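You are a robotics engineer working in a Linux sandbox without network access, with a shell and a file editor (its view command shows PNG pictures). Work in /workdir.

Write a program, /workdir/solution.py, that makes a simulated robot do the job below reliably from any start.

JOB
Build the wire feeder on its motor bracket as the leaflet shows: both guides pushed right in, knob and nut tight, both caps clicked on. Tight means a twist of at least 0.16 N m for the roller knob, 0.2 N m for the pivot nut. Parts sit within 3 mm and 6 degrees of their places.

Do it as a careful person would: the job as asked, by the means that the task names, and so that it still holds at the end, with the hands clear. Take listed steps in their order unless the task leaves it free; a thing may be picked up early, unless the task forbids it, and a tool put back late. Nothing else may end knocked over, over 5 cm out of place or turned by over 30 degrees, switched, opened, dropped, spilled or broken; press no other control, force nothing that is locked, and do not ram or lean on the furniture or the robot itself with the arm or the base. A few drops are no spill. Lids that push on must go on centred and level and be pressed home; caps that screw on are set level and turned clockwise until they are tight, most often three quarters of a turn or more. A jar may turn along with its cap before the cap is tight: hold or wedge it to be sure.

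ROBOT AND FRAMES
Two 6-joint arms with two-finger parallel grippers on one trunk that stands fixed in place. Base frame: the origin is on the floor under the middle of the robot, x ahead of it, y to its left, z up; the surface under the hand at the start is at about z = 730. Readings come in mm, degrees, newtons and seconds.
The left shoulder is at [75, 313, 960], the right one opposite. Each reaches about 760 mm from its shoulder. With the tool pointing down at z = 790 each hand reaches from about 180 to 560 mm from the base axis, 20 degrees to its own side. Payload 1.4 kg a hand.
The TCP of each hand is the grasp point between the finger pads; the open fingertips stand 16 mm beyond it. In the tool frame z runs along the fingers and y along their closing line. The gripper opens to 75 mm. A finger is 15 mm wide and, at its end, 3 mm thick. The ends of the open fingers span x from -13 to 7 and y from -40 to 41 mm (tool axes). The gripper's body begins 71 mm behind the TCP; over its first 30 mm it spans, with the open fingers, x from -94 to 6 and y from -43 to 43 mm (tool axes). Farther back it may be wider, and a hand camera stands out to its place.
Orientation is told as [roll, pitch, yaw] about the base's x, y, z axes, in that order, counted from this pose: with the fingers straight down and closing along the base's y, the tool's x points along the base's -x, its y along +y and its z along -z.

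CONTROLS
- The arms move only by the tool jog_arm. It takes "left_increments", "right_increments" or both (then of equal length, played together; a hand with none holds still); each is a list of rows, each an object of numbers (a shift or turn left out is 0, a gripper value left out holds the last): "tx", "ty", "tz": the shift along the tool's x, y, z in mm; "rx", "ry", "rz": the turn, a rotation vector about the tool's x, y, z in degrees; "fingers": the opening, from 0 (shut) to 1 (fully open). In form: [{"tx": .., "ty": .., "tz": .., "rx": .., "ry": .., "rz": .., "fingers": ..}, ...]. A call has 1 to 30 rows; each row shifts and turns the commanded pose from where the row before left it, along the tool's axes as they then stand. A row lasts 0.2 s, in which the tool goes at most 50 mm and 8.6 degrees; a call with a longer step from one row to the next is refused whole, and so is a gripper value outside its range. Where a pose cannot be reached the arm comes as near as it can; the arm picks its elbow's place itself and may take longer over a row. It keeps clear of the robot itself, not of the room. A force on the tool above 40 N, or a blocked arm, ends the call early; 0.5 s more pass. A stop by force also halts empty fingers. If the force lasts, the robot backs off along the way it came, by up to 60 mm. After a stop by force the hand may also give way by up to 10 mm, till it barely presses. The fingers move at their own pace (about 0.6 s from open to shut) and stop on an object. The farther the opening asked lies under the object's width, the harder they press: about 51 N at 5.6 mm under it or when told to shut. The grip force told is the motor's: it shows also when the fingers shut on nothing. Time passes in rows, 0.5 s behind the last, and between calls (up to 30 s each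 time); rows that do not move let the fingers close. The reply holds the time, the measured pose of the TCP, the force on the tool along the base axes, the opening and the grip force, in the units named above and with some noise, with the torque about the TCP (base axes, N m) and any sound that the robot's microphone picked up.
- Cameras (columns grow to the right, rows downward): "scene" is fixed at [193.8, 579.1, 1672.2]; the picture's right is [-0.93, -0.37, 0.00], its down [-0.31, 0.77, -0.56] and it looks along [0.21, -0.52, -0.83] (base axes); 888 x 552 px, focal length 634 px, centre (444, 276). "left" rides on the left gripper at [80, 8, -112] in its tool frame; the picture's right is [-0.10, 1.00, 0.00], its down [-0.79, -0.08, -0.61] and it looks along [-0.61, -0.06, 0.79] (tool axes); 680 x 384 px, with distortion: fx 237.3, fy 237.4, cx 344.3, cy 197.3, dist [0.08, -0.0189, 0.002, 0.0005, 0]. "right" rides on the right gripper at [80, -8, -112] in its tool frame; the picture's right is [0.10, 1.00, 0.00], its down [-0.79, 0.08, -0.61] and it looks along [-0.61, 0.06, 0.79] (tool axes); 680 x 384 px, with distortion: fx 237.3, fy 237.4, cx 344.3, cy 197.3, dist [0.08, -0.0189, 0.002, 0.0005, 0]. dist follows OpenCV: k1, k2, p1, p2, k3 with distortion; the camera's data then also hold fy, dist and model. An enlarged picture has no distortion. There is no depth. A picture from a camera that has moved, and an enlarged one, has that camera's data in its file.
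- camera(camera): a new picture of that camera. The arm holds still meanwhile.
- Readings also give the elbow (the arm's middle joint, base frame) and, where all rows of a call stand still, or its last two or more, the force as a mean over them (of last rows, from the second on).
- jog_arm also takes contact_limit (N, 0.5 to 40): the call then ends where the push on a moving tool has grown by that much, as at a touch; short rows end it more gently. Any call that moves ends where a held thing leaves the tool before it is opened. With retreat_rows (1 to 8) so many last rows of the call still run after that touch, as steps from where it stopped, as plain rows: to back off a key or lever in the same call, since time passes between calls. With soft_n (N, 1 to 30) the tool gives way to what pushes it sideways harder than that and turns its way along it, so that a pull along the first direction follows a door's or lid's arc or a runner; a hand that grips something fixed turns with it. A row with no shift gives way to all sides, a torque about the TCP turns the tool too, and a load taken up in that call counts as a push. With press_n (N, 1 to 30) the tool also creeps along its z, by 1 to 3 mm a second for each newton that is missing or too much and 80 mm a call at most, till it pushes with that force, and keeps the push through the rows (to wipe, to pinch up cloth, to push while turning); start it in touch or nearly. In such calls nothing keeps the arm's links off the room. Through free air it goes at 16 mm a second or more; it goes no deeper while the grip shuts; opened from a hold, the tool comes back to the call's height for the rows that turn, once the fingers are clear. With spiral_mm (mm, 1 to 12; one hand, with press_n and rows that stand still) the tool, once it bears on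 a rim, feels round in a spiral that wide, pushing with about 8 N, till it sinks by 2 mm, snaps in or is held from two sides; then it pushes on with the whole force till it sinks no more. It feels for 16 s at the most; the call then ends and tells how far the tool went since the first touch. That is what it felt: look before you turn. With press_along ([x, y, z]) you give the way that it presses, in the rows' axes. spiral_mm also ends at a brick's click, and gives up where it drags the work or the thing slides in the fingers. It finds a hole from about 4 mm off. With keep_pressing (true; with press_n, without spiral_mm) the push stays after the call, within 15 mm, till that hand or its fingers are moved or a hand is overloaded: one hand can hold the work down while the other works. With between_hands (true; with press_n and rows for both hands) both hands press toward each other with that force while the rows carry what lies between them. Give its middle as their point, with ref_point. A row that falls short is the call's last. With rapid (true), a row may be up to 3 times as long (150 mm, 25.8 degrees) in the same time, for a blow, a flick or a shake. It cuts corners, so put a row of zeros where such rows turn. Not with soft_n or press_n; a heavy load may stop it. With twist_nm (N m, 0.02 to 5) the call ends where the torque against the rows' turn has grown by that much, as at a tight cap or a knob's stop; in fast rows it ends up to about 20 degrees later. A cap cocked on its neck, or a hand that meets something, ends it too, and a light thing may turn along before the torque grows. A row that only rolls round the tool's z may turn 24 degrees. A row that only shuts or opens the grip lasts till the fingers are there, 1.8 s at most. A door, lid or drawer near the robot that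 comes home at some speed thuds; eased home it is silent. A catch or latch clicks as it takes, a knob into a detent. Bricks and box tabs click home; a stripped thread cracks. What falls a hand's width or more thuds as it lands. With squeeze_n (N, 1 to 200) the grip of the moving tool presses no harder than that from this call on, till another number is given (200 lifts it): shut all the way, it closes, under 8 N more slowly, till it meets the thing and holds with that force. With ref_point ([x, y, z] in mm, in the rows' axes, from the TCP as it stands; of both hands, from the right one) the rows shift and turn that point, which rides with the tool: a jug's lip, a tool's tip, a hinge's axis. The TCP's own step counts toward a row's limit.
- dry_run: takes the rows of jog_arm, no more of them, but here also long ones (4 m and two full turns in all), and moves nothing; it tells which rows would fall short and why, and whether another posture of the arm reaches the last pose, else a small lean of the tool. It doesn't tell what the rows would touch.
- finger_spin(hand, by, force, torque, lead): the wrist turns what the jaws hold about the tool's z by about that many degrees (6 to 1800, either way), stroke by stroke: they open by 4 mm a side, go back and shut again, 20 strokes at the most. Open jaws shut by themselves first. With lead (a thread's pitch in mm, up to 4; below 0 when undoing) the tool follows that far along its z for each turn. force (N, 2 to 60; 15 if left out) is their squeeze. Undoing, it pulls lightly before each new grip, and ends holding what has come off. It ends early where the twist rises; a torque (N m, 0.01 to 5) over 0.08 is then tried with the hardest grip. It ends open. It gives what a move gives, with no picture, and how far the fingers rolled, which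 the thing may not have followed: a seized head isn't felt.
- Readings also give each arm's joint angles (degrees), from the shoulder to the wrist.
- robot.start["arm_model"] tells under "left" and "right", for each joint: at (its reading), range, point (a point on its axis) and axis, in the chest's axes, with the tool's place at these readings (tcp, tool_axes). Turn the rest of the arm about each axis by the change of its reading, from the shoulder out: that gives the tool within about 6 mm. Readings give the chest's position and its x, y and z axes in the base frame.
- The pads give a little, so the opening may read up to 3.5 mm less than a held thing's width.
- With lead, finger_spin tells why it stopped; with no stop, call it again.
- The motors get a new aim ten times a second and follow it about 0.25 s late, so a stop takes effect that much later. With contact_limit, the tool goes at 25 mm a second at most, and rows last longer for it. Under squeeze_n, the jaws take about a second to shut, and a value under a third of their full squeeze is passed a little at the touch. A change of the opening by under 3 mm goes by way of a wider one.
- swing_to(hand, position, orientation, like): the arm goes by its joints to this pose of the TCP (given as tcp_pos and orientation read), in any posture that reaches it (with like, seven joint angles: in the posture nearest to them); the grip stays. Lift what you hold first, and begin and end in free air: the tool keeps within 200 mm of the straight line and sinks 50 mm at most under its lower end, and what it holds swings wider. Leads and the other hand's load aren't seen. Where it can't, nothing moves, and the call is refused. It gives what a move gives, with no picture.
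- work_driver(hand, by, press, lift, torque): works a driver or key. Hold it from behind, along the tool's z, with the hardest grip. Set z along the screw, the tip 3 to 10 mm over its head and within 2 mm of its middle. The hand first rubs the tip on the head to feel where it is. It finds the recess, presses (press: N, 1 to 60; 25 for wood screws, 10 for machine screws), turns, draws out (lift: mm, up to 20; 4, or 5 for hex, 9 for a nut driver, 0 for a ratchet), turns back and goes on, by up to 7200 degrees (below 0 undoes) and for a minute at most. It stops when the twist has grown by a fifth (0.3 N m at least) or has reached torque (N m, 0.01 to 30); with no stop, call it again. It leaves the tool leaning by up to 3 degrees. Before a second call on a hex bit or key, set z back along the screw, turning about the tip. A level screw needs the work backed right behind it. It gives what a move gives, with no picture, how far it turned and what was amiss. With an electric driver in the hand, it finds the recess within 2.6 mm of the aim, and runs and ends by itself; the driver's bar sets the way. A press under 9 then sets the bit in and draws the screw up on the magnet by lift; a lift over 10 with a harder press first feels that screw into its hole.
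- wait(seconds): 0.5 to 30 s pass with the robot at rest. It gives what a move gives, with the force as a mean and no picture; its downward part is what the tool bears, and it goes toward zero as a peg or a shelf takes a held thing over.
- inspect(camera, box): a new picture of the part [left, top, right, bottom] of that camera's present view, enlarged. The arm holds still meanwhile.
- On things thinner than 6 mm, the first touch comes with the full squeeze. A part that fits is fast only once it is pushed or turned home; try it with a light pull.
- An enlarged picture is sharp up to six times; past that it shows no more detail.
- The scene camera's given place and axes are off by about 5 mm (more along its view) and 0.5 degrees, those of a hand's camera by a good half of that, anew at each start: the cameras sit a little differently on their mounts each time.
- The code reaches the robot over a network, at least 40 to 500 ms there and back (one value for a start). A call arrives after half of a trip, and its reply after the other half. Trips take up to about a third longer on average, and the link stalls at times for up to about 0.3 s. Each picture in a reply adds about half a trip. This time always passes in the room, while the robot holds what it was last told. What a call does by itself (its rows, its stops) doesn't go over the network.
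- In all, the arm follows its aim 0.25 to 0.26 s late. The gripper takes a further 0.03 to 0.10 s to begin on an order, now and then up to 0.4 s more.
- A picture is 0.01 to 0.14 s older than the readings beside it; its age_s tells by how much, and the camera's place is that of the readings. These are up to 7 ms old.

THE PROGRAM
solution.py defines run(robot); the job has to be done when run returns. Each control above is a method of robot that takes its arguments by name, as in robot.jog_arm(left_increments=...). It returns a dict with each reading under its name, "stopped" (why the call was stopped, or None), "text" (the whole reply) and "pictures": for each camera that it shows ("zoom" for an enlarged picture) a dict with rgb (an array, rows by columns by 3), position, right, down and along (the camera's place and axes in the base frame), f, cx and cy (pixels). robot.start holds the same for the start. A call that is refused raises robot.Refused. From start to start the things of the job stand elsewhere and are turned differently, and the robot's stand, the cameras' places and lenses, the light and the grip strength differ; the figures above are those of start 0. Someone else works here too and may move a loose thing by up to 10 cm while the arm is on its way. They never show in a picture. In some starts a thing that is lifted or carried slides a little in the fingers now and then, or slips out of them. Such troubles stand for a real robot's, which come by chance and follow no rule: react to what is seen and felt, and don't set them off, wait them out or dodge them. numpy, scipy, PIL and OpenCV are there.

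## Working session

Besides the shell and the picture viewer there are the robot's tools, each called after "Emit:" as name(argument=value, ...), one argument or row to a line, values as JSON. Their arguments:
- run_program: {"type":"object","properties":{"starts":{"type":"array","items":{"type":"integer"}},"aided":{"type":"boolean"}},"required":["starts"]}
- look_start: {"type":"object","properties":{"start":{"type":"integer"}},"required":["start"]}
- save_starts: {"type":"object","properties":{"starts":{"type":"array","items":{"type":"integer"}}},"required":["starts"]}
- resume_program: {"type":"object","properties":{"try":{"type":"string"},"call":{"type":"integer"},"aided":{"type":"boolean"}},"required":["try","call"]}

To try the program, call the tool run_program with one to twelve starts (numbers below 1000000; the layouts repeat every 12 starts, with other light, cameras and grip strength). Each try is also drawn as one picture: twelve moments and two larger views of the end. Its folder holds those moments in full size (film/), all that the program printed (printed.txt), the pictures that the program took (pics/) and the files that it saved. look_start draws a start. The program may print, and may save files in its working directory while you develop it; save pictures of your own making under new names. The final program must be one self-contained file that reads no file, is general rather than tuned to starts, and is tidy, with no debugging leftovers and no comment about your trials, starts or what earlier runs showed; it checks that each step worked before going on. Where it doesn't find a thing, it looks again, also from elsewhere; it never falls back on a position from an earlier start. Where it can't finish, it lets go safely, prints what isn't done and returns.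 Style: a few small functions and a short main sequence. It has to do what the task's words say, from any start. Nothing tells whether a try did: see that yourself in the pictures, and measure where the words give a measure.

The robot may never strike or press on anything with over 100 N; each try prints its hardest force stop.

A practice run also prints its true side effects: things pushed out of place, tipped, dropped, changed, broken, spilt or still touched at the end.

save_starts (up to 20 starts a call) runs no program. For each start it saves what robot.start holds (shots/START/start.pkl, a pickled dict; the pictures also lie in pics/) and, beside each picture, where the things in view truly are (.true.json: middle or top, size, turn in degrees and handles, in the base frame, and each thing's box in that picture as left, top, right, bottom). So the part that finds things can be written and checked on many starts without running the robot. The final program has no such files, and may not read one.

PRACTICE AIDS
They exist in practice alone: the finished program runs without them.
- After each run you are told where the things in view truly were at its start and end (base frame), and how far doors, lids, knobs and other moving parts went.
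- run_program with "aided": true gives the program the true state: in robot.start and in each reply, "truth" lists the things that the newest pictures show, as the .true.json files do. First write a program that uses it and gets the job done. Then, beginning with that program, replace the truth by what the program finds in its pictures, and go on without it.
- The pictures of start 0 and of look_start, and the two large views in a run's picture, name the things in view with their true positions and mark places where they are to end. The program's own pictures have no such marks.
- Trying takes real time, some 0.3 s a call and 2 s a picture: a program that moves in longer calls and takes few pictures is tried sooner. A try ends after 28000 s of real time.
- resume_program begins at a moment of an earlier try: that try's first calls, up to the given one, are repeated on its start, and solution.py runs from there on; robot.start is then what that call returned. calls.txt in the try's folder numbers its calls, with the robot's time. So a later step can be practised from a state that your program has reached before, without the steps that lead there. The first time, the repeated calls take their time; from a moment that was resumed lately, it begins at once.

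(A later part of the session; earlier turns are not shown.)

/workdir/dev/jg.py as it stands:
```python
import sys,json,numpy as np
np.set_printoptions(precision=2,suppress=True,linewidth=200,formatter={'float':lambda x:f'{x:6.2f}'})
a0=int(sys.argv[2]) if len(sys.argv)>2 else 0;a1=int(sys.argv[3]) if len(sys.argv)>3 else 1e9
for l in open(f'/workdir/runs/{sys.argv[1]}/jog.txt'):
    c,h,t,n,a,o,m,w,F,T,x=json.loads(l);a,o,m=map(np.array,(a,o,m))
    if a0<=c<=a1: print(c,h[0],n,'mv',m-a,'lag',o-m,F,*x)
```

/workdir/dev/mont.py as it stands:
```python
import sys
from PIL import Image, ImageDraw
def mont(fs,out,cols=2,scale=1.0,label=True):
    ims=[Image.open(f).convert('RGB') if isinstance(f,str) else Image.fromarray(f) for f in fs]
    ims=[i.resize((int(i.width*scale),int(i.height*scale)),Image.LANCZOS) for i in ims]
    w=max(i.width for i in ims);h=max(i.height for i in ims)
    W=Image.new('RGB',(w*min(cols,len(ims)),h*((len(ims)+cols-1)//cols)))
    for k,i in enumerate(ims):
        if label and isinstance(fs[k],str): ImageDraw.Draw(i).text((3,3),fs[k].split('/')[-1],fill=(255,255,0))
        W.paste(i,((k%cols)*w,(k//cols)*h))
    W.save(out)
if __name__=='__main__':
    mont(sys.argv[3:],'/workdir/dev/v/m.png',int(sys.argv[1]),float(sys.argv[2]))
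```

Emit:
run_program(
  starts=[36,37,38,39,40,41,42,43,44,45,46,47],
)

```text
start 36: the program ran to its end; ended at 1622 s after 1087 calls; force stops 0; side effects: none; picture: runs/037_start36/film.png
truly, at the start (base frame, mm): feed motor bracket middle [394.0, -7.0, 781.0], turned 84.0 degrees; drive roller middle [611.0, 370.0, 736.0], turned 93.0 degrees; inlet guide middle [468.0, 400.0, 736.0], turned -22.0 degrees; outlet guide middle [446.0, -211.0, 746.0], turned -168.0 degrees; pressure arm middle [368.0, 183.0, 753.0], turned 72.0 degrees; pressure bearing middle [582.0, -36.0, 734.0], turned -13.0 degrees; tension lever middle [601.0, -149.0, 738.0], turned -140.0 degrees; roller knob middle [298.0, 237.0, 738.0], turned -139.0 degrees; pivot nut middle [519.0, 217.0, 747.0], turned 74.0 degrees; bearing cap middle [306.0, -266.0, 736.0], turned -108.0 degrees; lever cap middle [362.0, -237.0, 746.0], turned -179.0 degrees; locking peg middle [322.0, -564.0, 747.0], turned -90.0 degrees; castor wheel middle [426.0, -501.0, 746.0], turned to -0.1 degrees (shut 0.0, open 360.0); castor bag middle [433.0, -528.0, 751.0]; castor fork middle [433.0, -520.0, 750.0], turned to -1.6 degrees (shut 0.0, open 360.0); base castor middle [436.0, -539.0, 755.0], turned 174.0 degrees
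truly, at the end (base frame, mm): feed motor bracket middle [397.0, -11.0, 781.0], turned 81.0 degrees; drive roller middle [433.0, -17.0, 808.0], turned 88.0 degrees; inlet guide middle [409.0, -63.0, 807.0], turned -99.0 degrees; outlet guide middle [424.0, 34.0, 807.0], turned 81.0 degrees; pressure arm middle [392.0, -9.0, 810.0], turned 81.0 degrees; pressure bearing middle [404.0, -12.0, 807.0], turned -62.0 degrees; tension lever middle [399.0, 36.0, 820.0], turned 80.0 degrees; roller knob middle [433.0, -17.0, 823.0], turned -1.0 degrees; pivot nut middle [374.0, -53.0, 817.0], turned 56.0 degrees; bearing cap middle [404.0, -12.0, 819.0], turned -8.0 degrees; lever cap middle [450.0, 28.0, 831.0], turned 92.0 degrees; locking peg middle [322.0, -564.0, 747.0], turned -90.0 degrees; locking peg middle [322.0, -618.0, 747.0], turned -90.0 degrees; castor wheel middle [426.0, -501.0, 746.0], turned to -0.1 degrees (shut 0.0, open 360.0); castor bag middle [433.0, -528.0, 751.0]; castor fork middle [433.0, -520.0, 750.0], turned to -1.6 degrees (shut 0.0, open 360.0)
truly, parts that move: castor wheel turns from 0 (shut) to 360 (open) degrees: -0.1 at the start, -0.1 to -0.1 on the way, -0.1 at the end; castor fork turns from 0 (shut) to 360 (open) degrees: -1.6 at the start, -1.6 to -1.5 on the way, -1.6 at the end
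The wire feeder is built.

start 37: the program ran to its end; ended at 1095 s after 943 calls; force stops 0; side effects: none; picture: runs/037_start37/film.png
truly, at the start (base frame, mm): feed motor bracket middle [463.0, -117.0, 781.0], turned -87.0 degrees; drive roller middle [236.0, -65.0, 736.0], turned -176.0 degrees; inlet guide middle [487.0, 124.0, 746.0], turned -164.0 degrees; outlet guide middle [456.0, -394.0, 746.0], turned 127.0 degrees; pressure arm middle [366.0, 235.0, 754.0], turned -159.0 degrees; pressure bearing middle [295.0, -183.0, 734.0], turned -86.0 degrees; tension lever middle [285.0, -379.0, 738.0], turned 5.0 degrees; roller knob middle [303.0, -70.0, 738.0], turned 81.0 degrees; pivot nut middle [493.0, 12.0, 737.0], turned -4.0 degrees; bearing cap middle [257.0, -464.0, 736.0], turned -141.0 degrees; lever cap middle [369.0, -481.0, 736.0], turned -7.0 degrees; lever parts board middle [423.0, -324.0, 742.0], turned -96.0 degrees; roller parts board middle [403.0, 154.0, 742.0], turned -103.0 degrees; wire feeder leaflet middle [739.0, -152.0, 863.0], turned -94.0 degrees
truly, at the end (base frame, mm): feed motor bracket middle [461.0, -117.0, 781.0], turned -91.0 degrees; drive roller middle [425.0, -117.0, 808.0], turned -137.0 degrees; inlet guide middle [442.0, -68.0, 807.0], turned 90.0 degrees; outlet guide middle [441.0, -166.0, 807.0], turned -91.0 degrees; pressure arm middle [466.0, -118.0, 810.0], turned -90.0 degrees; pressure bearing middle [454.0, -117.0, 807.0], turned -176.0 degrees; tension lever middle [466.0, -164.0, 820.0], turned -91.0 degrees; roller knob middle [425.0, -117.0, 823.0], turned 114.0 degrees; pivot nut middle [477.0, -73.0, 817.0], turned 23.0 degrees; bearing cap middle [454.0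, -117.0, 819.0], turned -123.0 degrees; lever cap middle [414.0, -164.0, 831.0], turned 38.0 degrees; lever parts board middle [423.0, -324.0, 742.0], turned -96.0 degrees; castor wheel middle [375.0, -651.0, 746.0], turned to -0.1 degrees (shut 0.0, open 360.0); castor fork middle [383.0, -670.0, 750.0], turned to -1.7 degrees (shut 0.0, open 360.0); castor bag middle [383.0, -678.0, 751.0]; locking peg middle [272.0, -714.0, 747.0], turned -90.0 degrees
truly, parts that move: castor wheel turns from 0 (shut) to 360 (open) degrees: -0.1 at the start, -0.1 to -0.1 on the way, -0.1 at the end; castor fork turns from 0 (shut) to 360 (open) degrees: -1.6 at the start, -1.7 to -1.5 on the way, -1.7 at the end; castor fork turns from 0 (shut) to 360 (open) degrees: -1.5 at the start, -1.5 to -1.5 on the way, -1.5 at the end; castor fork turns from 0 (shut) to 360 (open) degrees: -1.6 at the start, -1.6 to -1.6 on the way, -1.6 at the end
The wire feeder is built.

start 38: the program ran to its end; ended at 1511 s after 1088 calls; force stops 1, the hardest at 40 N; side effects: none; picture: runs/037_start38/film.png
truly, at the start (base frame, mm): feed motor bracket middle [404.0, -28.0, 781.0], turned -102.0 degrees; drive roller middle [572.0, 2.0, 736.0], turned -159.0 degrees; inlet guide middle [566.0, 283.0, 736.0], turned -154.0 degrees; outlet guide middle [383.0, -188.0, 736.0], turned -143.0 degrees; pressure arm middle [222.0, 230.0, 744.0], turned -31.0 degrees; pressure bearing middle [286.0, -161.0, 734.0], turned 139.0 degrees; tension lever middle [249.0, -405.0, 738.0], turned -161.0 degrees; roller knob middle [337.0, 140.0, 748.0], turned -90.0 degrees; pivot nut middle [440.0, 120.0, 747.0], turned 38.0 degrees; bearing cap middle [258.0, -306.0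, 746.0], turned -8.0 degrees; lever cap middle [356.0, -337.0, 746.0], turned 100.0 degrees; roller parts board middle [410.0, 180.0, 742.0], turned -90.0 degrees; lever parts board middle [359.0, -324.0, 742.0], turned -82.0 degrees
truly, at the end (base frame, mm): feed motor bracket middle [404.0, -14.0, 781.0], turned -107.0 degrees; drive roller middle [370.0, -4.0, 808.0], turned -134.0 degrees; inlet guide middle [400.0, 39.0, 807.0], turned 73.0 degrees; outlet guide middle [371.0, -56.0, 807.0], turned -107.0 degrees; pressure arm middle [409.0, -17.0, 810.0], turned -106.0 degrees; pressure bearing middle [398.0, -12.0, 807.0], turned 156.0 degrees; tension lever middle [242.0, -404.0, 738.0], turned -167.0 degrees; roller knob middle [370.0, -4.0, 823.0], turned -68.0 degrees; pivot nut middle [433.0, 24.0, 817.0], turned 156.0 degrees; bearing cap middle [398.0, -13.0, 819.0], turned -9.0 degrees; lever cap middle [356.0, -337.0, 746.0], turned 100.0 degrees; lever parts board middle [359.0, -324.0, 742.0], turned -82.0 degrees; castor wheel middle [375.0, -601.0, 746.0], turned to -0.1 degrees (shut 0.0, open 360.0); locking peg middle [272.0, -664.0, 747.0], turned -90.0 degrees; castor bag middle [383.0, -628.0, 751.0]; castor fork middle [383.0, -620.0, 750.0], turned to -1.6 degrees (shut 0.0, open 360.0)
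truly, parts that move: castor wheel turns from 0 (shut) to 360 (open) degrees: -0.1 at the start, -0.1 to -0.1 on the way, -0.1 at the end; castor fork turns from 0 (shut) to 360 (open) degrees: -1.6 at the start, -1.6 to -1.5 on the way, -1.6 at the end
Not done: tension lever, lever cap.

start 39: the program ran to its end; ended at 1428 s after 1008 calls; force stops 0; side effects: none; picture: runs/037_start39/film.png
truly, at the start (base frame, mm): feed motor bracket middle [415.0, -29.0, 781.0], turned 42.0 degrees; drive roller middle [242.0, 78.0, 736.0], turned -37.0 degrees; inlet guide middle [560.0, 261.0, 736.0], turned 112.0 degrees; outlet guide middle [449.0, -187.0, 746.0], turned 99.0 degrees; pressure arm middle [340.0, 337.0, 744.0], turned 3.0 degrees; pressure bearing middle [239.0, -50.0, 734.0], turned 109.0 degrees; tension lever middle [281.0, -234.0, 742.0], turned 143.0 degrees; roller knob middle [263.0, 224.0, 738.0], turned 164.0 degrees; pivot nut middle [542.0, 119.0, 737.0], turned 112.0 degrees; bearing cap middle [272.0, -321.0, 736.0], turned 140.0 degrees; lever cap middle [393.0, -375.0, 736.0], turned -60.0 degrees; roller parts board middle [410.0, 230.0, 742.0], turned -90.0 degrees; lever parts board middle [410.0, -250.0, 742.0], turned -90.0 degrees; wire feeder leaflet middle [707.0, 38.0, 863.0], turned -90.0 degrees
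truly, at the end (base frame, mm): feed motor bracket middle [415.0, -29.0, 781.0], turned 41.0 degrees; drive roller middle [438.0, -56.0, 808.0], turned -141.0 degrees; inlet guide middle [391.0, -76.0, 807.0], turned -138.0 degrees; outlet guide middle [465.0, -12.0, 807.0], turned 41.0 degrees; pressure arm middle [412.0, -24.0, 810.0], turned 42.0 degrees; pressure bearing middle [419.0, -34.0, 807.0], turned -73.0 degrees; tension lever middle [445.0, 6.0, 820.0], turned 42.0 degrees; roller knob middle [438.0, -56.0, 823.0], turned -68.0 degrees; pivot nut middle [370.0, -47.0, 817.0], turned 98.0 degrees; bearing cap middle [419.0, -34.0, 819.0], turned -55.0 degrees; lever cap middle [480.0, -32.0, 831.0], turned 19.0 degrees; locking peg middle [272.0, -614.0, 747.0], turned -90.0 degrees; castor wheel middle [375.0, -551.0, 746.0], turned to -0.1 degrees (shut 0.0, open 360.0); castor bag middle [383.0, -578.0, 751.0]; castor fork middle [383.0, -570.0, 750.0], turned to -1.6 degrees (shut 0.0, open 360.0); base castor middle [386.0, -589.0, 755.0], turned 174.0 degrees
truly, parts that move: castor wheel turns from 0 (shut) to 360 (open) degrees: -0.1 at the start, -0.1 to -0.1 on the way, -0.1 at the end; castor fork turns from 0 (shut) to 360 (open) degrees: -1.6 at the start, -1.6 to -1.5 on the way, -1.6 at the end
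The wire feeder is built.

start 40: the program ran to its end; ended at 2507 s after 1643 calls; force stops 0; side effects: none; picture: runs/037_start40/film.png
truly, at the start (base frame, mm): feed motor bracket middle [363.0, -101.0, 781.0], turned -83.0 degrees; drive roller middle [458.0, 136.0, 746.0], turned -88.0 degrees; inlet guide middle [462.0, 225.0, 736.0], turned -7.0 degrees; outlet guide middle [512.0, -262.0, 736.0], turned -81.0 degrees; pressure arm middle [339.0, 88.0, 754.0], turned -107.0 degrees; pressure bearing middle [503.0, -479.0, 740.0], turned -82.0 degrees; tension lever middle [284.0, -346.0, 738.0], turned -7.0 degrees; roller knob middle [282.0, 175.0, 748.0], turned -74.0 degrees; pivot nut middle [545.0, 108.0, 737.0], turned 137.0 degrees; bearing cap middle [472.0, -497.0, 736.0], turned -105.0 degrees; lever cap middle [492.0, -438.0, 746.0], turned -79.0 degrees; castor wheel middle [375.0, -651.0, 746.0], turned to -0.1 degrees (shut 0.0, open 360.0); locking peg middle [272.0, -714.0, 747.0], turned -90.0 degrees; castor bag middle [383.0, -678.0, 751.0]; castor fork middle [383.0, -670.0, 750.0], turned to -1.6 degrees (shut 0.0, open 360.0); base castor middle [386.0, -689.0, 755.0], turned 174.0 degrees
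truly, at the end (base frame, mm): feed motor bracket middle [363.0, -101.0, 781.0], turned -84.0 degrees; drive roller middle [327.0, -104.0, 808.0], turned -142.0 degrees; inlet guide middle [337.0, -53.0, 807.0], turned 97.0 degrees; outlet guide middle [349.0, -151.0, 807.0], turned -84.0 degrees; pressure arm middle [368.0, -101.0, 810.0], turned -83.0 degrees; pressure bearing middle [503.0, -479.0, 740.0], turned -82.0 degrees; tension lever middle [284.0, -346.0, 738.0], turned -7.0 degrees; roller knob middle [327.0, -105.0, 823.0], turned 27.0 degrees; pivot nut middle [374.0, -54.0, 817.0], turned 105.0 degrees; bearing cap middle [472.0, -497.0, 736.0], turned -105.0 degrees; lever cap middle [492.0, -438.0, 746.0], turned -79.0 degrees; castor wheel middle [375.0, -651.0, 746.0], turned to -0.1 degrees (shut 0.0, open 360.0); lever parts board middle [479.0, -387.0, 742.0], turned -79.0 degrees; castor fork middle [383.0, -670.0, 750.0], turned to -1.6 degrees (shut 0.0, open 360.0); castor bag middle [383.0, -678.0, 751.0]; locking peg middle [272.0, -714.0, 747.0], turned -90.0 degrees
truly, parts that move: castor wheel turns from 0 (shut) to 360 (open) degrees: -0.1 at the start, -0.1 to -0.1 on the way, -0.1 at the end; castor fork turns from 0 (shut) to 360 (open) degrees: -1.6 at the start, -1.6 to -1.5 on the way, -1.6 at the end
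Not done: pressure bearing, bearing cap, tension lever, lever cap.

start 41: the program ran to its end; ended at 2110 s after 1455 calls; force stops 0; side effects: none; picture: runs/037_start41/film.png
truly, at the start (base frame, mm): feed motor bracket middle [482.0, -23.0, 781.0], turned -92.0 degrees; drive roller middle [636.0, 63.0, 736.0], turned -162.0 degrees; inlet guide middle [578.0, 370.0, 736.0], turned -102.0 degrees; outlet guide middle [445.0, -179.0, 746.0], turned -146.0 degrees; pressure arm middle [329.0, 305.0, 744.0], turned -107.0 degrees; pressure bearing middle [335.0, -89.0, 734.0], turned -12.0 degrees; tension lever middle [587.0, -197.0, 742.0], turned -74.0 degrees; roller knob middle [333.0, 133.0, 738.0], turned 40.0 degrees; pivot nut middle [518.0, 187.0, 747.0], turned 127.0 degrees; bearing cap middle [307.0, -243.0, 736.0], turned -92.0 degrees; lever cap middle [446.0, -318.0, 746.0], turned 73.0 degrees; roller parts board middle [515.0, 267.0, 742.0], turned -106.0 degrees; lever parts board middle [460.0, -250.0, 742.0], turned -90.0 degrees
truly, at the end (base frame, mm): feed motor bracket middle [479.0, -21.0, 781.0], turned -95.0 degrees; drive roller middle [443.0, -18.0, 808.0], turned -172.0 degrees; inlet guide middle [463.0, 31.0, 807.0], turned 84.0 degrees; outlet guide middle [454.0, -69.0, 807.0], turned -96.0 degrees; pressure arm middle [484.0, -24.0, 810.0], turned -95.0 degrees; pressure bearing middle [335.0, -89.0, 734.0], turned -12.0 degrees; tension lever middle [587.0, -197.0, 742.0], turned -74.0 degrees; roller knob middle [443.0, -18.0, 823.0], turned 86.0 degrees; pivot nut middle [483.0, 22.0, 741.0], turned -179.0 degrees; bearing cap middle [307.0, -243.0, 736.0], turned -92.0 degrees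; lever cap middle [446.0, -318.0, 746.0], turned 73.0 degrees; locking peg middle [322.0, -614.0, 747.0], turned -90.0 degrees; castor wheel middle [425.0, -551.0, 746.0], turned to -0.1 degrees (shut 0.0, open 360.0); castor bag middle [433.0, -578.0, 751.0]; castor fork middle [433.0, -570.0, 750.0], turned to -1.6 degrees (shut 0.0, open 360.0); base castor middle [436.0, -589.0, 755.0], turned 174.0 degrees
truly, parts that move: castor wheel turns from 0 (shut) to 360 (open) degrees: -0.1 at the start, -0.1 to -0.1 on the way, -0.1 at the end; castor fork turns from 0 (shut) to 360 (open) degrees: -1.6 at the start, -1.6 to -1.5 on the way, -1.6 at the end
Not done: pivot nut, pressure bearing, bearing cap, tension lever, lever cap.

start 42: the program ran to its end; ended at 1300 s after 947 calls; force stops 0; side effects: none; picture: runs/037_start42/film.png
truly, at the start (base frame, mm): feed motor bracket middle [422.0, -55.0, 781.0], turned -45.0 degrees; drive roller middle [542.0, 298.0, 736.0], turned 126.0 degrees; inlet guide middle [515.0, 224.0, 746.0], turned 109.0 degrees; outlet guide middle [422.0, -286.0, 746.0], turned 177.0 degrees; pressure arm middle [318.0, 245.0, 744.0], turned -128.0 degrees; pressure bearing middle [537.0, -262.0, 744.0], turned -88.0 degrees; tension lever middle [563.0, -206.0, 738.0], turned 80.0 degrees; roller knob middle [374.0, 107.0, 748.0], turned -13.0 degrees; pivot nut middle [549.0, 168.0, 747.0], turned -165.0 degrees; bearing cap middle [299.0, -346.0, 736.0], turned 138.0 degrees; lever cap middle [485.0, -461.0, 736.0], turned -177.0 degrees; locking peg middle [322.0, -664.0, 747.0], turned -90.0 degrees; castor wheel middle [425.0, -601.0, 746.0], turned to -0.1 degrees (shut 0.0, open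 360.0); castor bag middle [433.0, -628.0, 751.0]; castor fork middle [433.0, -620.0, 750.0], turned to -1.6 degrees (shut 0.0, open 360.0); base castor middle [436.0, -639.0, 755.0], turned 174.0 degrees
truly, at the end (base frame, mm): feed motor bracket middle [421.0, -55.0, 781.0], turned -46.0 degrees; drive roller middle [395.0, -80.0, 808.0], turned 119.0 degrees; inlet guide middle [373.0, -34.0, 807.0], turned 134.0 degrees; outlet guide middle [441.0, -105.0, 807.0], turned -47.0 degrees; pressure arm middle [426.0, -52.0, 810.0], turned -46.0 degrees; pressure bearing middle [417.0, -60.0, 807.0], turned 45.0 degrees; tension lever middle [458.0, -85.0, 820.0], turned -46.0 degrees; roller knob middle [396.0, -80.0, 823.0], turned -61.0 degrees; pivot nut middle [402.0, -12.0, 817.0], turned 180.0 degrees; bearing cap middle [417.0, -60.0, 819.0], turned -167.0 degrees; lever cap middle [421.0, -121.0, 831.0], turned 41.0 degrees; locking peg middle [322.0, -664.0, 747.0], turned -90.0 degrees; castor wheel middle [425.0, -601.0, 746.0], turned to -0.1 degrees (shut 0.0, open 360.0); castor fork middle [433.0, -620.0, 750.0], turned to -1.6 degrees (shut 0.0, open 360.0); castor bag middle [433.0, -628.0, 751.0]; lever parts board middle [460.0, -300.0, 742.0], turned -90.0 degrees
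truly, parts that move: castor wheel turns from 0 (shut) to 360 (open) degrees: -0.1 at the start, -0.1 to -0 on the way, -0.1 at the end; castor fork turns from 0 (shut) to 360 (open) degrees: -1.6 at the start, -1.6 to -1.5 on the way, -1.6 at the end; castor fork turns from 0 (shut) to 360 (open) degrees: -1.5 at the start, -1.5 to -1.5 on the way, -1.5 at the end; castor fork turns from 0 (shut) to 360 (open) degrees: -1.6 at the start, -1.6 to -1.6 on the way, -1.6 at the end
The wire feeder is built.

start 43: the program ran to its end; ended at 2221 s after 1572 calls; force stops 0; side effects: none; picture: runs/037_start43/film.png
truly, at the start (base frame, mm): feed motor bracket middle [508.0, -21.0, 781.0], turned -80.0 degrees; drive roller middle [465.0, 132.0, 741.0], turned -161.0 degrees; inlet guide middle [512.0, 274.0, 746.0], turned 117.0 degrees; outlet guide middle [332.0, -174.0, 746.0], turned 20.0 degrees; pressure arm middle [568.0, 378.0, 744.0], turned -154.0 degrees; pressure bearing middle [591.0, -196.0, 734.0], turned 125.0 degrees; tension lever middle [261.0, -154.0, 738.0], turned -3.0 degrees; roller knob middle [326.0, 113.0, 738.0], turned 152.0 degrees; pivot nut middle [625.0, 182.0, 737.0], turned -2.0 degrees; bearing cap middle [296.0, -380.0, 736.0], turned -9.0 degrees; lever cap middle [368.0, -295.0, 746.0], turned 52.0 degrees; roller parts board middle [460.0, 230.0, 742.0], turned -90.0 degrees; lever parts board middle [395.0, -243.0, 742.0], turned -82.0 degrees
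truly, at the end (base frame, mm): feed motor bracket middle [544.0, -22.0, 781.0], turned -63.0 degrees; drive roller middle [512.0, -38.0, 808.0], turned -66.0 degrees; inlet guide middle [504.0, 13.0, 807.0], turned 117.0 degrees; outlet guide middle [548.0, -75.0, 807.0], turned -63.0 degrees; pressure arm middle [546.0, -21.0, 810.0], turned -68.0 degrees; pressure bearing middle [591.0, -196.0, 734.0], turned 125.0 degrees; tension lever middle [261.0, -154.0, 738.0], turned -3.0 degrees; roller knob middle [512.0, -38.0, 823.0], turned 160.0 degrees; pivot nut middle [539.0, 25.0, 817.0], turned -7.0 degrees; bearing cap middle [296.0, -380.0, 736.0], turned -9.0 degrees; lever cap middle [368.0, -295.0, 746.0], turned 52.0 degrees; locking peg middle [322.0, -614.0, 747.0], turned -90.0 degrees; castor wheel middle [426.0, -550.0, 746.0], turned to -0.1 degrees (shut 0.0, open 360.0); castor bag middle [433.0, -578.0, 751.0]; castor fork middle [433.0, -570.0, 750.0], turned to -1.6 degrees (shut 0.0, open 360.0); locking peg middle [322.0, -668.0, 747.0], turned -90.0 degrees
truly, parts that move: castor wheel turns from 0 (shut) to 360 (open) degrees: -0.1 at the start, -0.1 to -0.1 on the way, -0.1 at the end; castor fork turns from 0 (shut) to 360 (open) degrees: -1.6 at the start, -1.6 to -1.5 on the way, -1.6 at the end
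Not done: pivot nut, pressure bearing, bearing cap, tension lever, lever cap.

start 44: the program ran to its end; ended at 1099 s after 872 calls; force stops 0; side effects: none; picture: runs/037_start44/film.png
truly, at the start (base frame, mm): feed motor bracket middle [361.0, 54.0, 781.0], turned 18.0 degrees; drive roller middle [545.0, 180.0, 736.0], turned 37.0 degrees; inlet guide middle [483.0, 391.0, 736.0], turned -154.0 degrees; outlet guide middle [389.0, -104.0, 741.0], turned 44.0 degrees; pressure arm middle [330.0, 394.0, 750.0], turned 140.0 degrees; pressure bearing middle [250.0, -179.0, 734.0], turned 10.0 degrees; tension lever middle [470.0, -173.0, 744.0], turned -39.0 degrees; roller knob middle [290.0, 263.0, 748.0], turned 170.0 degrees; pivot nut middle [599.0, 235.0, 737.0], turned -35.0 degrees; bearing cap middle [244.0, -224.0, 736.0], turned 9.0 degrees; lever cap middle [417.0, -267.0, 746.0], turned -149.0 degrees; castor wheel middle [376.0, -501.0, 746.0], turned to -0.1 degrees (shut 0.0, open 360.0); castor bag middle [383.0, -528.0, 751.0]; castor fork middle [383.0, -520.0, 750.0], turned to -1.6 degrees (shut 0.0, open 360.0); locking peg middle [272.0, -564.0, 747.0], turned -90.0 degrees; base castor middle [386.0, -539.0, 755.0], turned 174.0 degrees
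truly, at the end (base frame, mm): feed motor bracket middle [371.0, 45.0, 781.0], turned 15.0 degrees; drive roller middle [380.0, 11.0, 808.0], turned 178.0 degrees; inlet guide middle [329.0, 13.0, 807.0], turned -165.0 degrees; outlet guide middle [423.0, 39.0, 807.0], turned 15.0 degrees; pressure arm middle [371.0, 50.0, 810.0], turned 15.0 degrees; pressure bearing middle [372.0, 39.0, 807.0], turned 57.0 degrees; tension lever middle [470.0, -173.0, 744.0], turned -39.0 degrees; roller knob middle [380.0, 10.0, 823.0], turned -110.0 degrees; pivot nut middle [323.0, 49.0, 817.0], turned -87.0 degrees; bearing cap middle [211.0, -277.0, 736.0], turned 13.0 degrees; lever cap middle [417.0, -267.0, 746.0], turned -149.0 degrees; locking peg middle [272.0, -564.0, 747.0], turned -90.0 degrees; castor wheel middle [376.0, -501.0, 746.0], turned to -0.1 degrees (shut 0.0, open 360.0); castor bag middle [383.0, -528.0, 751.0]; castor fork middle [383.0, -520.0, 750.0], turned to -1.6 degrees (shut 0.0, open 360.0); base castor middle [386.0, -539.0, 755.0], turned 174.0 degrees
truly, parts that move: castor wheel turns from 0 (shut) to 360 (open) degrees: -0.1 at the start, -0.1 to -0.1 on the way, -0.1 at the end; castor fork turns from 0 (shut) to 360 (open) degrees: -1.6 at the start, -1.6 to -1.5 on the way, -1.6 at the end
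Not done: bearing cap, tension lever, lever cap.

start 45: the program ran to its end; ended at 1261 s after 871 calls; force stops 0; side effects: none; picture: runs/037_start45/film.png
truly, at the start (base frame, mm): feed motor bracket middle [410.0, -110.0, 781.0], turned -90.0 degrees; drive roller middle [261.0, 226.0, 736.0], turned -21.0 degrees; inlet guide middle [563.0, 148.0, 736.0], turned 121.0 degrees; outlet guide middle [426.0, -305.0, 746.0], turned 62.0 degrees; pressure arm middle [245.0, 9.0, 744.0], turned -73.0 degrees; pressure bearing middle [571.0, -161.0, 734.0], turned -62.0 degrees; tension lever middle [455.0, -227.0, 738.0], turned 84.0 degrees; roller knob middle [336.0, 11.0, 738.0], turned 64.0 degrees; pivot nut middle [564.0, -17.0, 737.0], turned -21.0 degrees; bearing cap middle [271.0, -328.0, 736.0], turned 139.0 degrees; lever cap middle [412.0, -391.0, 746.0], turned 115.0 degrees; roller parts board middle [410.0, 130.0, 742.0], turned -90.0 degrees; lever parts board middle [472.0, -360.0, 742.0], turned -91.0 degrees
truly, at the end (base frame, mm): feed motor bracket middle [410.0, -110.0, 781.0], turned -90.0 degrees; drive roller middle [373.0, -110.0, 808.0], turned 97.0 degrees; inlet guide middle [389.0, -61.0, 807.0], turned 90.0 degrees; outlet guide middle [389.0, -159.0, 807.0], turned -90.0 degrees; pressure arm middle [415.0, -111.0, 810.0], turned -89.0 degrees; pressure bearing middle [403.0, -110.0, 807.0], turned 40.0 degrees; tension lever middle [415.0, -157.0, 820.0], turned -90.0 degrees; roller knob middle [374.0, -110.0, 823.0], turned 44.0 degrees; pivot nut middle [426.0, -65.0, 817.0], turned -17.0 degrees; bearing cap middle [404.0, -110.0, 819.0], turned 168.0 degrees; lever cap middle [364.0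, -157.0, 830.0], turned 52.0 degrees; castor wheel middle [375.0, -651.0, 746.0], turned to -0.1 degrees (shut 0.0, open 360.0); lever parts board middle [472.0, -360.0, 742.0], turned -91.0 degrees; castor bag middle [383.0, -678.0, 751.0]; locking peg middle [272.0, -714.0, 747.0], turned -90.0 degrees; locking peg middle [272.0, -768.0, 747.0], turned -90.0 degrees
truly, parts that move: castor wheel turns from 0 (shut) to 360 (open) degrees: -0.1 at the start, -0.1 to -0.1 on the way, -0.1 at the end; castor fork turns from 0 (shut) to 360 (open) degrees: -1.6 at the start, -1.6 to -1.5 on the way, -1.6 at the end
The wire feeder is built.

start 46: the program ran to its end; ended at 1511 s after 1009 calls; force stops 0; side effects: none; picture: runs/037_start46/film.png
truly, at the start (base frame, mm): feed motor bracket middle [425.0, 26.0, 781.0], turned -78.0 degrees; drive roller middle [239.0, 23.0, 736.0], turned -164.0 degrees; inlet guide middle [473.0, 369.0, 736.0], turned -155.0 degrees; outlet guide middle [317.0, -267.0, 746.0], turned -10.0 degrees; pressure arm middle [313.0, 253.0, 754.0], turned 138.0 degrees; pressure bearing middle [373.0, -110.0, 734.0], turned -67.0 degrees; tension lever middle [224.0, -131.0, 738.0], turned 104.0 degrees; roller knob middle [251.0, 149.0, 743.0], turned -102.0 degrees; pivot nut middle [542.0, 199.0, 737.0], turned -168.0 degrees; bearing cap middle [177.0, -295.0, 736.0], turned -1.0 degrees; lever cap middle [356.0, -331.0, 746.0], turned -136.0 degrees; roller parts board middle [360.0, 230.0, 742.0], turned -90.0 degrees; lever parts board middle [392.0, -293.0, 742.0], turned -102.0 degrees; wire feeder leaflet middle [678.0, -105.0, 863.0], turned -87.0 degrees
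truly, at the end (base frame, mm): feed motor bracket middle [425.0, 26.0, 781.0], turned -79.0 degrees; drive roller middle [390.0, 20.0, 808.0], turned 74.0 degrees; inlet guide middle [396.0, 71.0, 807.0], turned 101.0 degrees; outlet guide middle [415.0, -26.0, 807.0], turned -79.0 degrees; pressure arm middle [431.0, 26.0, 810.0], turned -78.0 degrees; pressure bearing middle [419.0, 25.0, 807.0], turned 125.0 degrees; tension lever middle [440.0, -18.0, 820.0], turned -78.0 degrees; roller knob middle [390.0, 19.0, 823.0], turned 46.0 degrees; pivot nut middle [432.0, 74.0, 817.0], turned 171.0 degrees; lever cap middle [389.0, -29.0, 831.0], turned 150.0 degrees; castor wheel middle [325.0, -550.0, 746.0], turned to -0.1 degrees (shut 0.0, open 360.0); castor bag middle [333.0, -578.0, 751.0]; castor fork middle [333.0, -570.0, 750.0], turned to -1.6 degrees (shut 0.0, open 360.0); locking peg middle [222.0, -614.0, 747.0], turned -90.0 degrees; base castor middle [336.0, -589.0, 755.0], turned 174.0 degrees; locking peg middle [222.0, -668.0, 747.0], turned -90.0 degrees
truly, parts that move: castor wheel turns from 0 (shut) to 360 (open) degrees: -0.1 at the start, -0.1 to -0.1 on the way, -0.1 at the end; castor fork turns from 0 (shut) to 360 (open) degrees: -1.6 at the start, -1.6 to -1.5 on the way, -1.6 at the end
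The wire feeder is built.

start 47: the program ran to its end; ended at 1632 s after 1017 calls; force stops 0; side effects: none; picture: runs/037_start47/film.png
truly, at the start (base frame, mm): feed motor bracket middle [426.0, -57.0, 781.0], turned -83.0 degrees; drive roller middle [483.0, 318.0, 736.0], turned -112.0 degrees; inlet guide middle [620.0, 223.0, 745.0], turned 9.0 degrees; outlet guide middle [544.0, -212.0, 746.0], turned 102.0 degrees; pressure arm middle [527.0, 169.0, 754.0], turned 96.0 degrees; pressure bearing middle [640.0, -185.0, 744.0], turned 77.0 degrees; tension lever middle [602.0, -294.0, 748.0], turned 121.0 degrees; roller knob middle [370.0, 84.0, 738.0], turned 54.0 degrees; pivot nut middle [655.0, 24.0, 737.0], turned 48.0 degrees; bearing cap middle [324.0, -323.0, 736.0], turned -17.0 degrees; lever cap middle [432.0, -371.0, 736.0], turned 14.0 degrees; lever parts board middle [590.0, -252.0, 742.0], turned -90.0 degrees; roller parts board middle [520.0, 183.0, 742.0], turned -92.0 degrees
truly, at the end (base frame, mm): feed motor bracket middle [424.0, -56.0, 781.0], turned -84.0 degrees; drive roller middle [388.0, -60.0, 808.0], turned -174.0 degrees; inlet guide middle [399.0, -10.0, 807.0], turned 96.0 degrees; outlet guide middle [409.0, -108.0, 807.0], turned -83.0 degrees; pressure arm middle [430.0, -57.0, 810.0], turned -84.0 degrees; pressure bearing middle [418.0, -58.0, 807.0], turned 114.0 degrees; tension lever middle [608.0, -295.0, 748.0], turned 115.0 degrees; roller knob middle [388.0, -60.0, 823.0], turned 86.0 degrees; pivot nut middle [435.0, -10.0, 817.0], turned 41.0 degrees; bearing cap middle [418.0, -57.0, 819.0], turned -66.0 degrees; lever cap middle [432.0, -371.0, 736.0], turned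 14.0 degrees; locking peg middle [372.0, -664.0, 747.0], turned -90.0 degrees; castor wheel middle [475.0, -601.0, 746.0], turned to -0.1 degrees (shut 0.0, open 360.0); castor fork middle [483.0, -620.0, 750.0], turned to -1.6 degrees (shut 0.0, open 360.0); castor bag middle [483.0, -628.0, 751.0]; locking peg middle [372.0, -718.0, 747.0], turned -90.0 degrees
truly, parts that move: castor wheel turns from 0 (shut) to 360 (open) degrees: -0.1 at the start, -0.1 to -0 on the way, -0.1 at the end; castor fork turns from 0 (shut) to 360 (open) degrees: -1.6 at the start, -1.6 to -1.5 on the way, -1.6 at the end
Not done: tension lever, lever cap.
```

```bash
cd /workdir/dev && ./tb 037
```

```text
== 037_start36 [1087] The wire feeder is built. [1087] END t 1621.90 cpu 152.77 
  [113] 2x inlet guide:  the left hand cannot reach that far
  [322] 1x outlet guide:  the outlet guide does not go on
== 037_start37 [943] The wire feeder is built. [943] END t 1095.40 cpu 110.79 
  [893] 1x lever cap:  the lever cap has moved
  [896] 1x lever cap:  the lever cap is not where it was
== 037_start38 [1088] Not done: tension lever, lever cap. [1088] END t 1510.60 cpu 270.07 
  [211] 1x outlet guide:  the outlet guide does not go on
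  [293] 1x drive roller:  the drive roller does not go on
  [492] 1x pressure arm:  the fingers have landed on something
  [505] 1x pressure arm:  something is in the way of the left hand
  [599] 1x pivot nut:  the pivot nut is not where it was
  [913] 1x tension lever:  stopped in row 3 (right hand): the force on the tool passed its limi
  [926] 24x tension lever:  neither hand can take the tension lever as it lies
== 037_start39 [1008] The wire feeder is built. [1008] END t 1428.30 cpu 127.13 
== 037_start40 [1643] Not done: pressure bearing, bearing cap, tension leve [1643] END t 2507.20 cpu 317.88 
  [801] 2x pressure bearing:  the fingers missed the pressure bearing
  [805] 13x pressure bearing:  the pressure bearing is not where it was
  [893] 1x pressure bearing:  the pressure bearing has moved
  [937] 8x pressure bearing:  the pressure bearing is not to be found
  [1221] 1x pressure bearing:  the right hand fell short
== 037_start41 [1455] Not done: pivot nut, pressure bearing, bearing cap, t [1455] END t 2109.80 cpu 127.46 
  [218] 1x outlet guide:  the outlet guide does not go on
  [526] 1x pressure arm:  stopped in row 9 (left hand): the held thing left the tool; the comm
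  [548] 1x pressure arm:  the pressure arm has slipped out
  [549] 1x pressure arm:  stopped in row 1 (left hand): the held thing left the tool; the comm
  [631] 1x pivot nut:  stopped in row 10 (left hand): the held thing left the tool; the com
  [668] 24x pivot nut:  the pivot nut is not to be found
== 037_start42 [947] The wire feeder is built. [947] END t 1300.00 cpu 134.26 
== 037_start43 [1572] Not done: pivot nut, pressure bearing, bearing cap, t [1572] END t 2221.30 cpu 172.48 
  [845] 22x pivot nut:  the pressure arm does not swing back
== 037_start44 [872] Not done: bearing cap, tension lever, lever cap. [872] END t 1099.00 cpu 112.41 
  [735] 1x bearing cap:  the bearing cap is not where it was
  [841] 1x bearing cap:  something is in the way of the left hand
  [847] 1x bearing cap:  the left hand fell short
  [850] 22x bearing cap:  the right hand fell short
== 037_start45 [871] The wire feeder is built. [871] END t 1260.50 cpu 110.48 
== 037_start46 [1009] The wire feeder is built. [1009] END t 1511.10 cpu 148.40 
  [199] 1x outlet guide:  the fingers have landed on something
== 037_start47 [1017] Not done: tension lever, lever cap. [1017] END t 1631.40 cpu 273.83 
  [920] 1x tension lever:  the tension lever is not to be seen between the fingers
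  [921] 1x tension lever:  stopped in row 1 (right hand): the held thing left the tool; the com
  [928] 23x tension lever:  neither hand can take the tension lever as it lies
```

```bash
cd /workdir/dev && ./rg 037_start38 895 960 | head -70
```

```text
[897] loose tension lever [ 226.68 -353.58 731.5 ] [-0.2 -0.01 0.98] moved [-7.94 4.88 3.11] 0.65
[897] plan tension lever 26.06 direct 26.06 here 18.93 1 spin 15 tilt 22.50 5
[899] near [-0.35 0.54 2.33] 0.68
[901] at grip [ 1.29 0.92 -0.5 -0.23 0.12 -0.08]
[902] at grip [ 1.07 0.52 -0.74 -0.19 0.08 0.11]
[903] at grip [ 0.8 0.69 -0.52 -0.06 0.29 0.05]
[904] closed 13.10 53.20
[906] held tension lever [-3.18 -0.12 19.54] [-0.13 -0.12 -0.71 0.05 -1.55 0.18] 0.73
[906] seat cost 5.42
[909] held tension lever [-4.45 -0.18 20.03] [ 0.97 -0.07 -0.95 0.03 -5.65 -1.02] 0.76
[909] off [ 2.55 -0.34] 21.11 [ 1.42 -5.2 -0.82] [-1.1, -0.2, 0.9]
[912] held tension lever [-4.62 -0.14 20.46] [-0.06 0.04 -0.46 0.09 0.62 -0.17] 0.79
[912] off [4.02 4.79] 15.00 [ 3.01 -2.44 0.75] [-12.7, -6.6, 1.3]
[913] SAID ['stopped in row 3 (right hand): the force on the tool passed its limit at 40 N (the readings are from after the stop); the comma
[913] TROUBLE stopped in row 3 (right hand): the force on the tool passed its limit at 40 N (the readings are from after the stop); the comm
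[913] CHECKPOINT tension lever t 1166.10 cpu 127.75
[923] blob [ 244.8 -449.67 744. ] [('tension lever', 0.6)]
[923] plan tension lever 29.03 direct 29.03 here 9.61 1 spin 15 tilt 22.50 3
[926] loose tension lever [ 223.17 -352.15 734.41] [-0.19 -0.05 0.98] moved [-0.27 3.61 -2.49] 0.48
[926] plan tension lever inf direct inf here 9.57 0 spin 0 tilt -180.00 0
[926] TROUBLE neither hand can take the tension lever as it lies
[926] CHECKPOINT tension lever t 1190.70 cpu 134.22
[930] blob [ 245.06 -450.23 744. ] [('tension lever', 0.62)]
[930] plan tension lever 38.96 direct 38.96 here 31.42 1 spin 15 tilt 22.50 5
[933] loose tension lever [ 224.02 -352.22 730.88] [-0.21 0.02 0.98] moved [-1.24 4.66 1.01] 0.54
[933] plan tension lever inf direct inf here 30.45 0 spin 0 tilt -180.00 0
[933] TROUBLE neither hand can take the tension lever as it lies
[933] CHECKPOINT tension lever t 1202.20 cpu 140.54
[937] blob [ 245.04 -450.1 744. ] [('tension lever', 0.62)]
[937] plan tension lever 42.98 direct 42.98 here 35.44 1 spin 15 tilt 22.50 5
[940] loose tension lever [ 223.91 -352.68 731.22] [-0.21 0.04 0.98] moved [-1.33 4.01 1.32] 0.54
[940] plan tension lever inf direct inf here 32.55 0 spin 0 tilt -180.00 0
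[940] TROUBLE neither hand can take the tension lever as it lies
[940] CHECKPOINT tension lever t 1216.00 cpu 146.13
[944] blob [ 244.32 -450.07 744. ] [('tension lever', 0.6)]
[944] plan tension lever 42.77 direct 42.77 here 11.13 1 spin 15 tilt 22.50 5
[947] loose tension lever [ 222.76 -352.38 734.71] [-0.2 -0.01 0.98] moved [-1.6 4.1 2.54] 0.49
[947] plan tension lever inf direct inf here 12.45 0 spin 0 tilt -180.00 0
[947] TROUBLE neither hand can take the tension lever as it lies
[947] CHECKPOINT tension lever t 1232.00 cpu 151.88
[951] blob [ 245.34 -450.24 744. ] [('tension lever', 0.59)]
[951] plan tension lever 47.46 direct 47.46 here 16.24 1 spin 15 tilt 22.50 5
[954] loose tension lever [ 222.96 -351.69 735.79] [-0.2 -0.01 0.98] moved [-1.74 5.02 4.02] 0.50
[954] plan tension lever inf direct inf here 11.06 0 spin 0 tilt -180.00 0
[954] TROUBLE neither hand can take the tension lever as it lies
[954] CHECKPOINT tension lever t 1245.20 cpu 157.41
[958] blob [ 245.8 -449.96 744. ] [('tension lever', 0.61)]
[958] plan tension lever 50.64 direct 50.64 here 14.12 1 spin 15 tilt 22.50 5
```

```bash
cd /workdir/dev && ./rg 037_start47 895 945 | head -60
```

```text
[895] held bearing cap [ 0.9 0.08 15.74] [-0.01 0.01 0.02 0.05 0. -0. ] 0.92
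[895] off [ 0.15 -0.3 ] 0.87 [ 0.17 -0.2 0.11] [-4.0, -1.8, 2.8]
[896] press 6
[897] press 9
[898] SAID ['heard: snap']
[898] press 12
[901] CHECKPOINT bearing cap t 1373.00 cpu 130.96
[903] seated bearing cap [-0.82 -1.17 2.17 -0.6 0.39 0. ] 0.87
[903] CHECKPOINT tension lever t 1373.00 cpu 131.64
[903] plan tension lever 77.56 direct inf here 15.93 1 spin 150 tilt -22.50 5
[906] loose tension lever [ 650.03 -273.83 739.81] [-0.08 0.17 0.98] moved [-2.77 -0.51 7.14] 0.68
[906] plan tension lever 52.73 direct inf here 10.09 1 spin 195 tilt -22.50 5
[909] loose tension lever [ 648.08 -271.24 740.91] [-0.09 0.17 0.98] moved [-1.95 2.59 1.1 ] 0.71
[909] plan tension lever 38.03 direct inf here -2.51 1 spin 195 tilt -22.50 5
[911] near [ 0.36 2.58 -0.39] 0.74
[913] at grip [ 2.99 1.13 -3.19 -0.44 0.76 -0.06]
[914] at grip [-1.37 -1.98 -1.04 0.24 -0.29 -0.12]
[915] at grip [-1.46 -2.71 -2.36 0.31 -0.35 0.09]
[917] closed 12.90 52.00
[919] held tension lever [ 5.56 0.28 19.22] [-1.54 0.28 1.11 -0.16 -1.59 -1.07] 0.14
[920] held tension lever [10.34 -2.38 18.12] [-6.34 -2.38 0.15 5.38 30.22 20.35] 0.19
[920] TROUBLE the tension lever is not to be seen between the fingers
[920] CHECKPOINT tension lever t 1404.40 cpu 139.66
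[921] SAID ['stopped in row 1 (right hand): the held thing left the tool; the commanded pose is now the measured one']
[921] TROUBLE stopped in row 1 (right hand): the held thing left the tool; the commanded pose is now the measured one
[921] CHECKPOINT tension lever t 1407.20 cpu 139.76
[928] blob [ 572.02 -318.39 744. ] [('tension lever', 0.82)]
[928] plan tension lever inf direct inf here 48.64 0 spin 0 tilt -180.00 0
[928] TROUBLE neither hand can take the tension lever as it lies
[928] CHECKPOINT tension lever t 1416.60 cpu 145.64
[932] blob [ 571.94 -318.36 744. ] [('tension lever', 0.82)]
[932] plan tension lever inf direct inf here 48.61 0 spin 0 tilt -180.00 0
[932] TROUBLE neither hand can take the tension lever as it lies
[932] CHECKPOINT tension lever t 1425.90 cpu 151.20
[936] blob [ 572.1 -318.07 744. ] [('tension lever', 0.82)]
[936] plan tension lever inf direct inf here 48.36 0 spin 0 tilt -180.00 0
[936] TROUBLE neither hand can take the tension lever as it lies
[936] CHECKPOINT tension lever t 1435.00 cpu 156.60
[940] blob [ 572.16 -317.53 744. ] [('tension lever', 0.82)]
[940] plan tension lever inf direct inf here 48.30 0 spin 0 tilt -180.00 0
[940] TROUBLE neither hand can take the tension lever as it lies
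[940] CHECKPOINT tension lever t 1443.70 cpu 162.31
[944] blob [ 571.94 -317.28 744. ] [('tension lever', 0.81)]
[944] plan tension lever inf direct inf here 48.45 0 spin 0 tilt -180.00 0
[944] TROUBLE neither hand can take the tension lever as it lies
[944] CHECKPOINT tension lever t 1453.10 cpu 168.05
```

```bash
cd /workdir/dev && ls ../runs/037_start38/fit | sed -n '1,1000p' | awk -F. '$1>=897 && $1<=930 && $2=="jpg"' | tr '\n' ' '; python3 mont.py 3 0.9 ../runs/037_start38/fit/{0897,0899,0906,0908,0909,0911,0912,0926,0933}.jpg; python3 jg.py 037_start38 905 915; awk -F'[][]' '$2>=906 && $2<=923' ../runs/037_start38/o.txt | cut -c1-200
```

```text
0897.jpg 0899.jpg 0906.jpg 0908.jpg 0909.jpg 0911.jpg 0912.jpg 0923.jpg 0926.jpg 0930.jpg 905 r 3 mv [  0.03  -8.56  -0.23   7.99   0.08  -0.28] lag [ -0.03  -0.30  -0.97   1.41  -0.08   0.28] [-0.5, 0.6, -2.5]
907 r 23 mv [ 71.02  33.37 -75.25  48.89  -1.04 -18.02] lag [  0.19   0.40   0.09  -0.16  -0.02  -0.43] [-1.1, -0.2, 0.9]
910 r 2 mv [ -0.35   5.62  -8.23   3.70   1.93   2.78] lag [ -0.39   1.56  -0.51   0.52   0.81  -0.01] [-12.7, -6.6, 1.3]
913 r 3 mv [ -0.27   1.55  -2.08  -0.16   0.96  -0.30] lag [  0.00   0.00   0.00   0.00   0.00   0.00] [3.0, 1.9, 0.9] stopped in row 3 (right hand): the force on the tool passed its limit at 40 N (the readings are from after the stop); the commanded pose is now the measured one
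914 r 6 mv [ -0.03  -0.50  -1.87  -0.13  -0.08  -0.02] lag [  0.00  -1.12  -0.62   0.81   0.06   0.05] [-1.2, -0.5, -2.4]
915 r 23 mv [-70.31 -35.07  88.52 -57.94  -2.53  15.77] lag [ -0.06   1.17   0.05  -0.87   0.59   0.01] [0.6, 0.2, 1.9]
[906] held tension lever [-3.18 -0.12 19.54] [-0.13 -0.12 -0.71  0.05 -1.55  0.18] 0.73
[906] seat cost 5.42
[908] bracket right [ 0.75 -0.37 -0.71  0.02 -0.01 -0.  ] 0.85
[908] swing pressure arm [-0.18 -1.04 -0.49  0.07 -0.01  1.29] 0.69
[909] held tension lever [-4.45 -0.18 20.03] [ 0.97 -0.07 -0.95  0.03 -5.65 -1.02] 0.76
[909] off [ 2.55 -0.34] 21.11 [ 1.42 -5.2  -0.82] [-1.1, -0.2, 0.9]
[911] bracket right [-5.46  4.79 -0.59 -0.24 -0.09 -0.32] 0.77
[911] swing pressure arm [ 0.77  1.47  0.14 -0.03 -0.01 -0.86] 0.68
[912] held tension lever [-4.62 -0.14 20.46] [-0.06  0.04 -0.46  0.09  0.62 -0.17] 0.79
[912] off [4.02 4.79] 15.00 [ 3.01 -2.44  0.75] [-12.7, -6.6, 1.3]
[913] SAID ['stopped in row 3 (right hand): the force on the tool passed its limit at 40 N (the readings are from after the stop); the commanded pose is now the measured one']
[913] TROUBLE stopped in row 3 (right hand): the force on the tool passed its limit at 40 N (the readings are from after the stop); the commanded pose is now the measured one
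[913] CHECKPOINT tension lever t 1166.10 cpu 127.75
[923] blob [ 244.8  -449.67  744.  ] [('tension lever', 0.6)]
[923] plan tension lever 29.03 direct 29.03 here 9.61 1 spin 15 tilt 22.50 3
```

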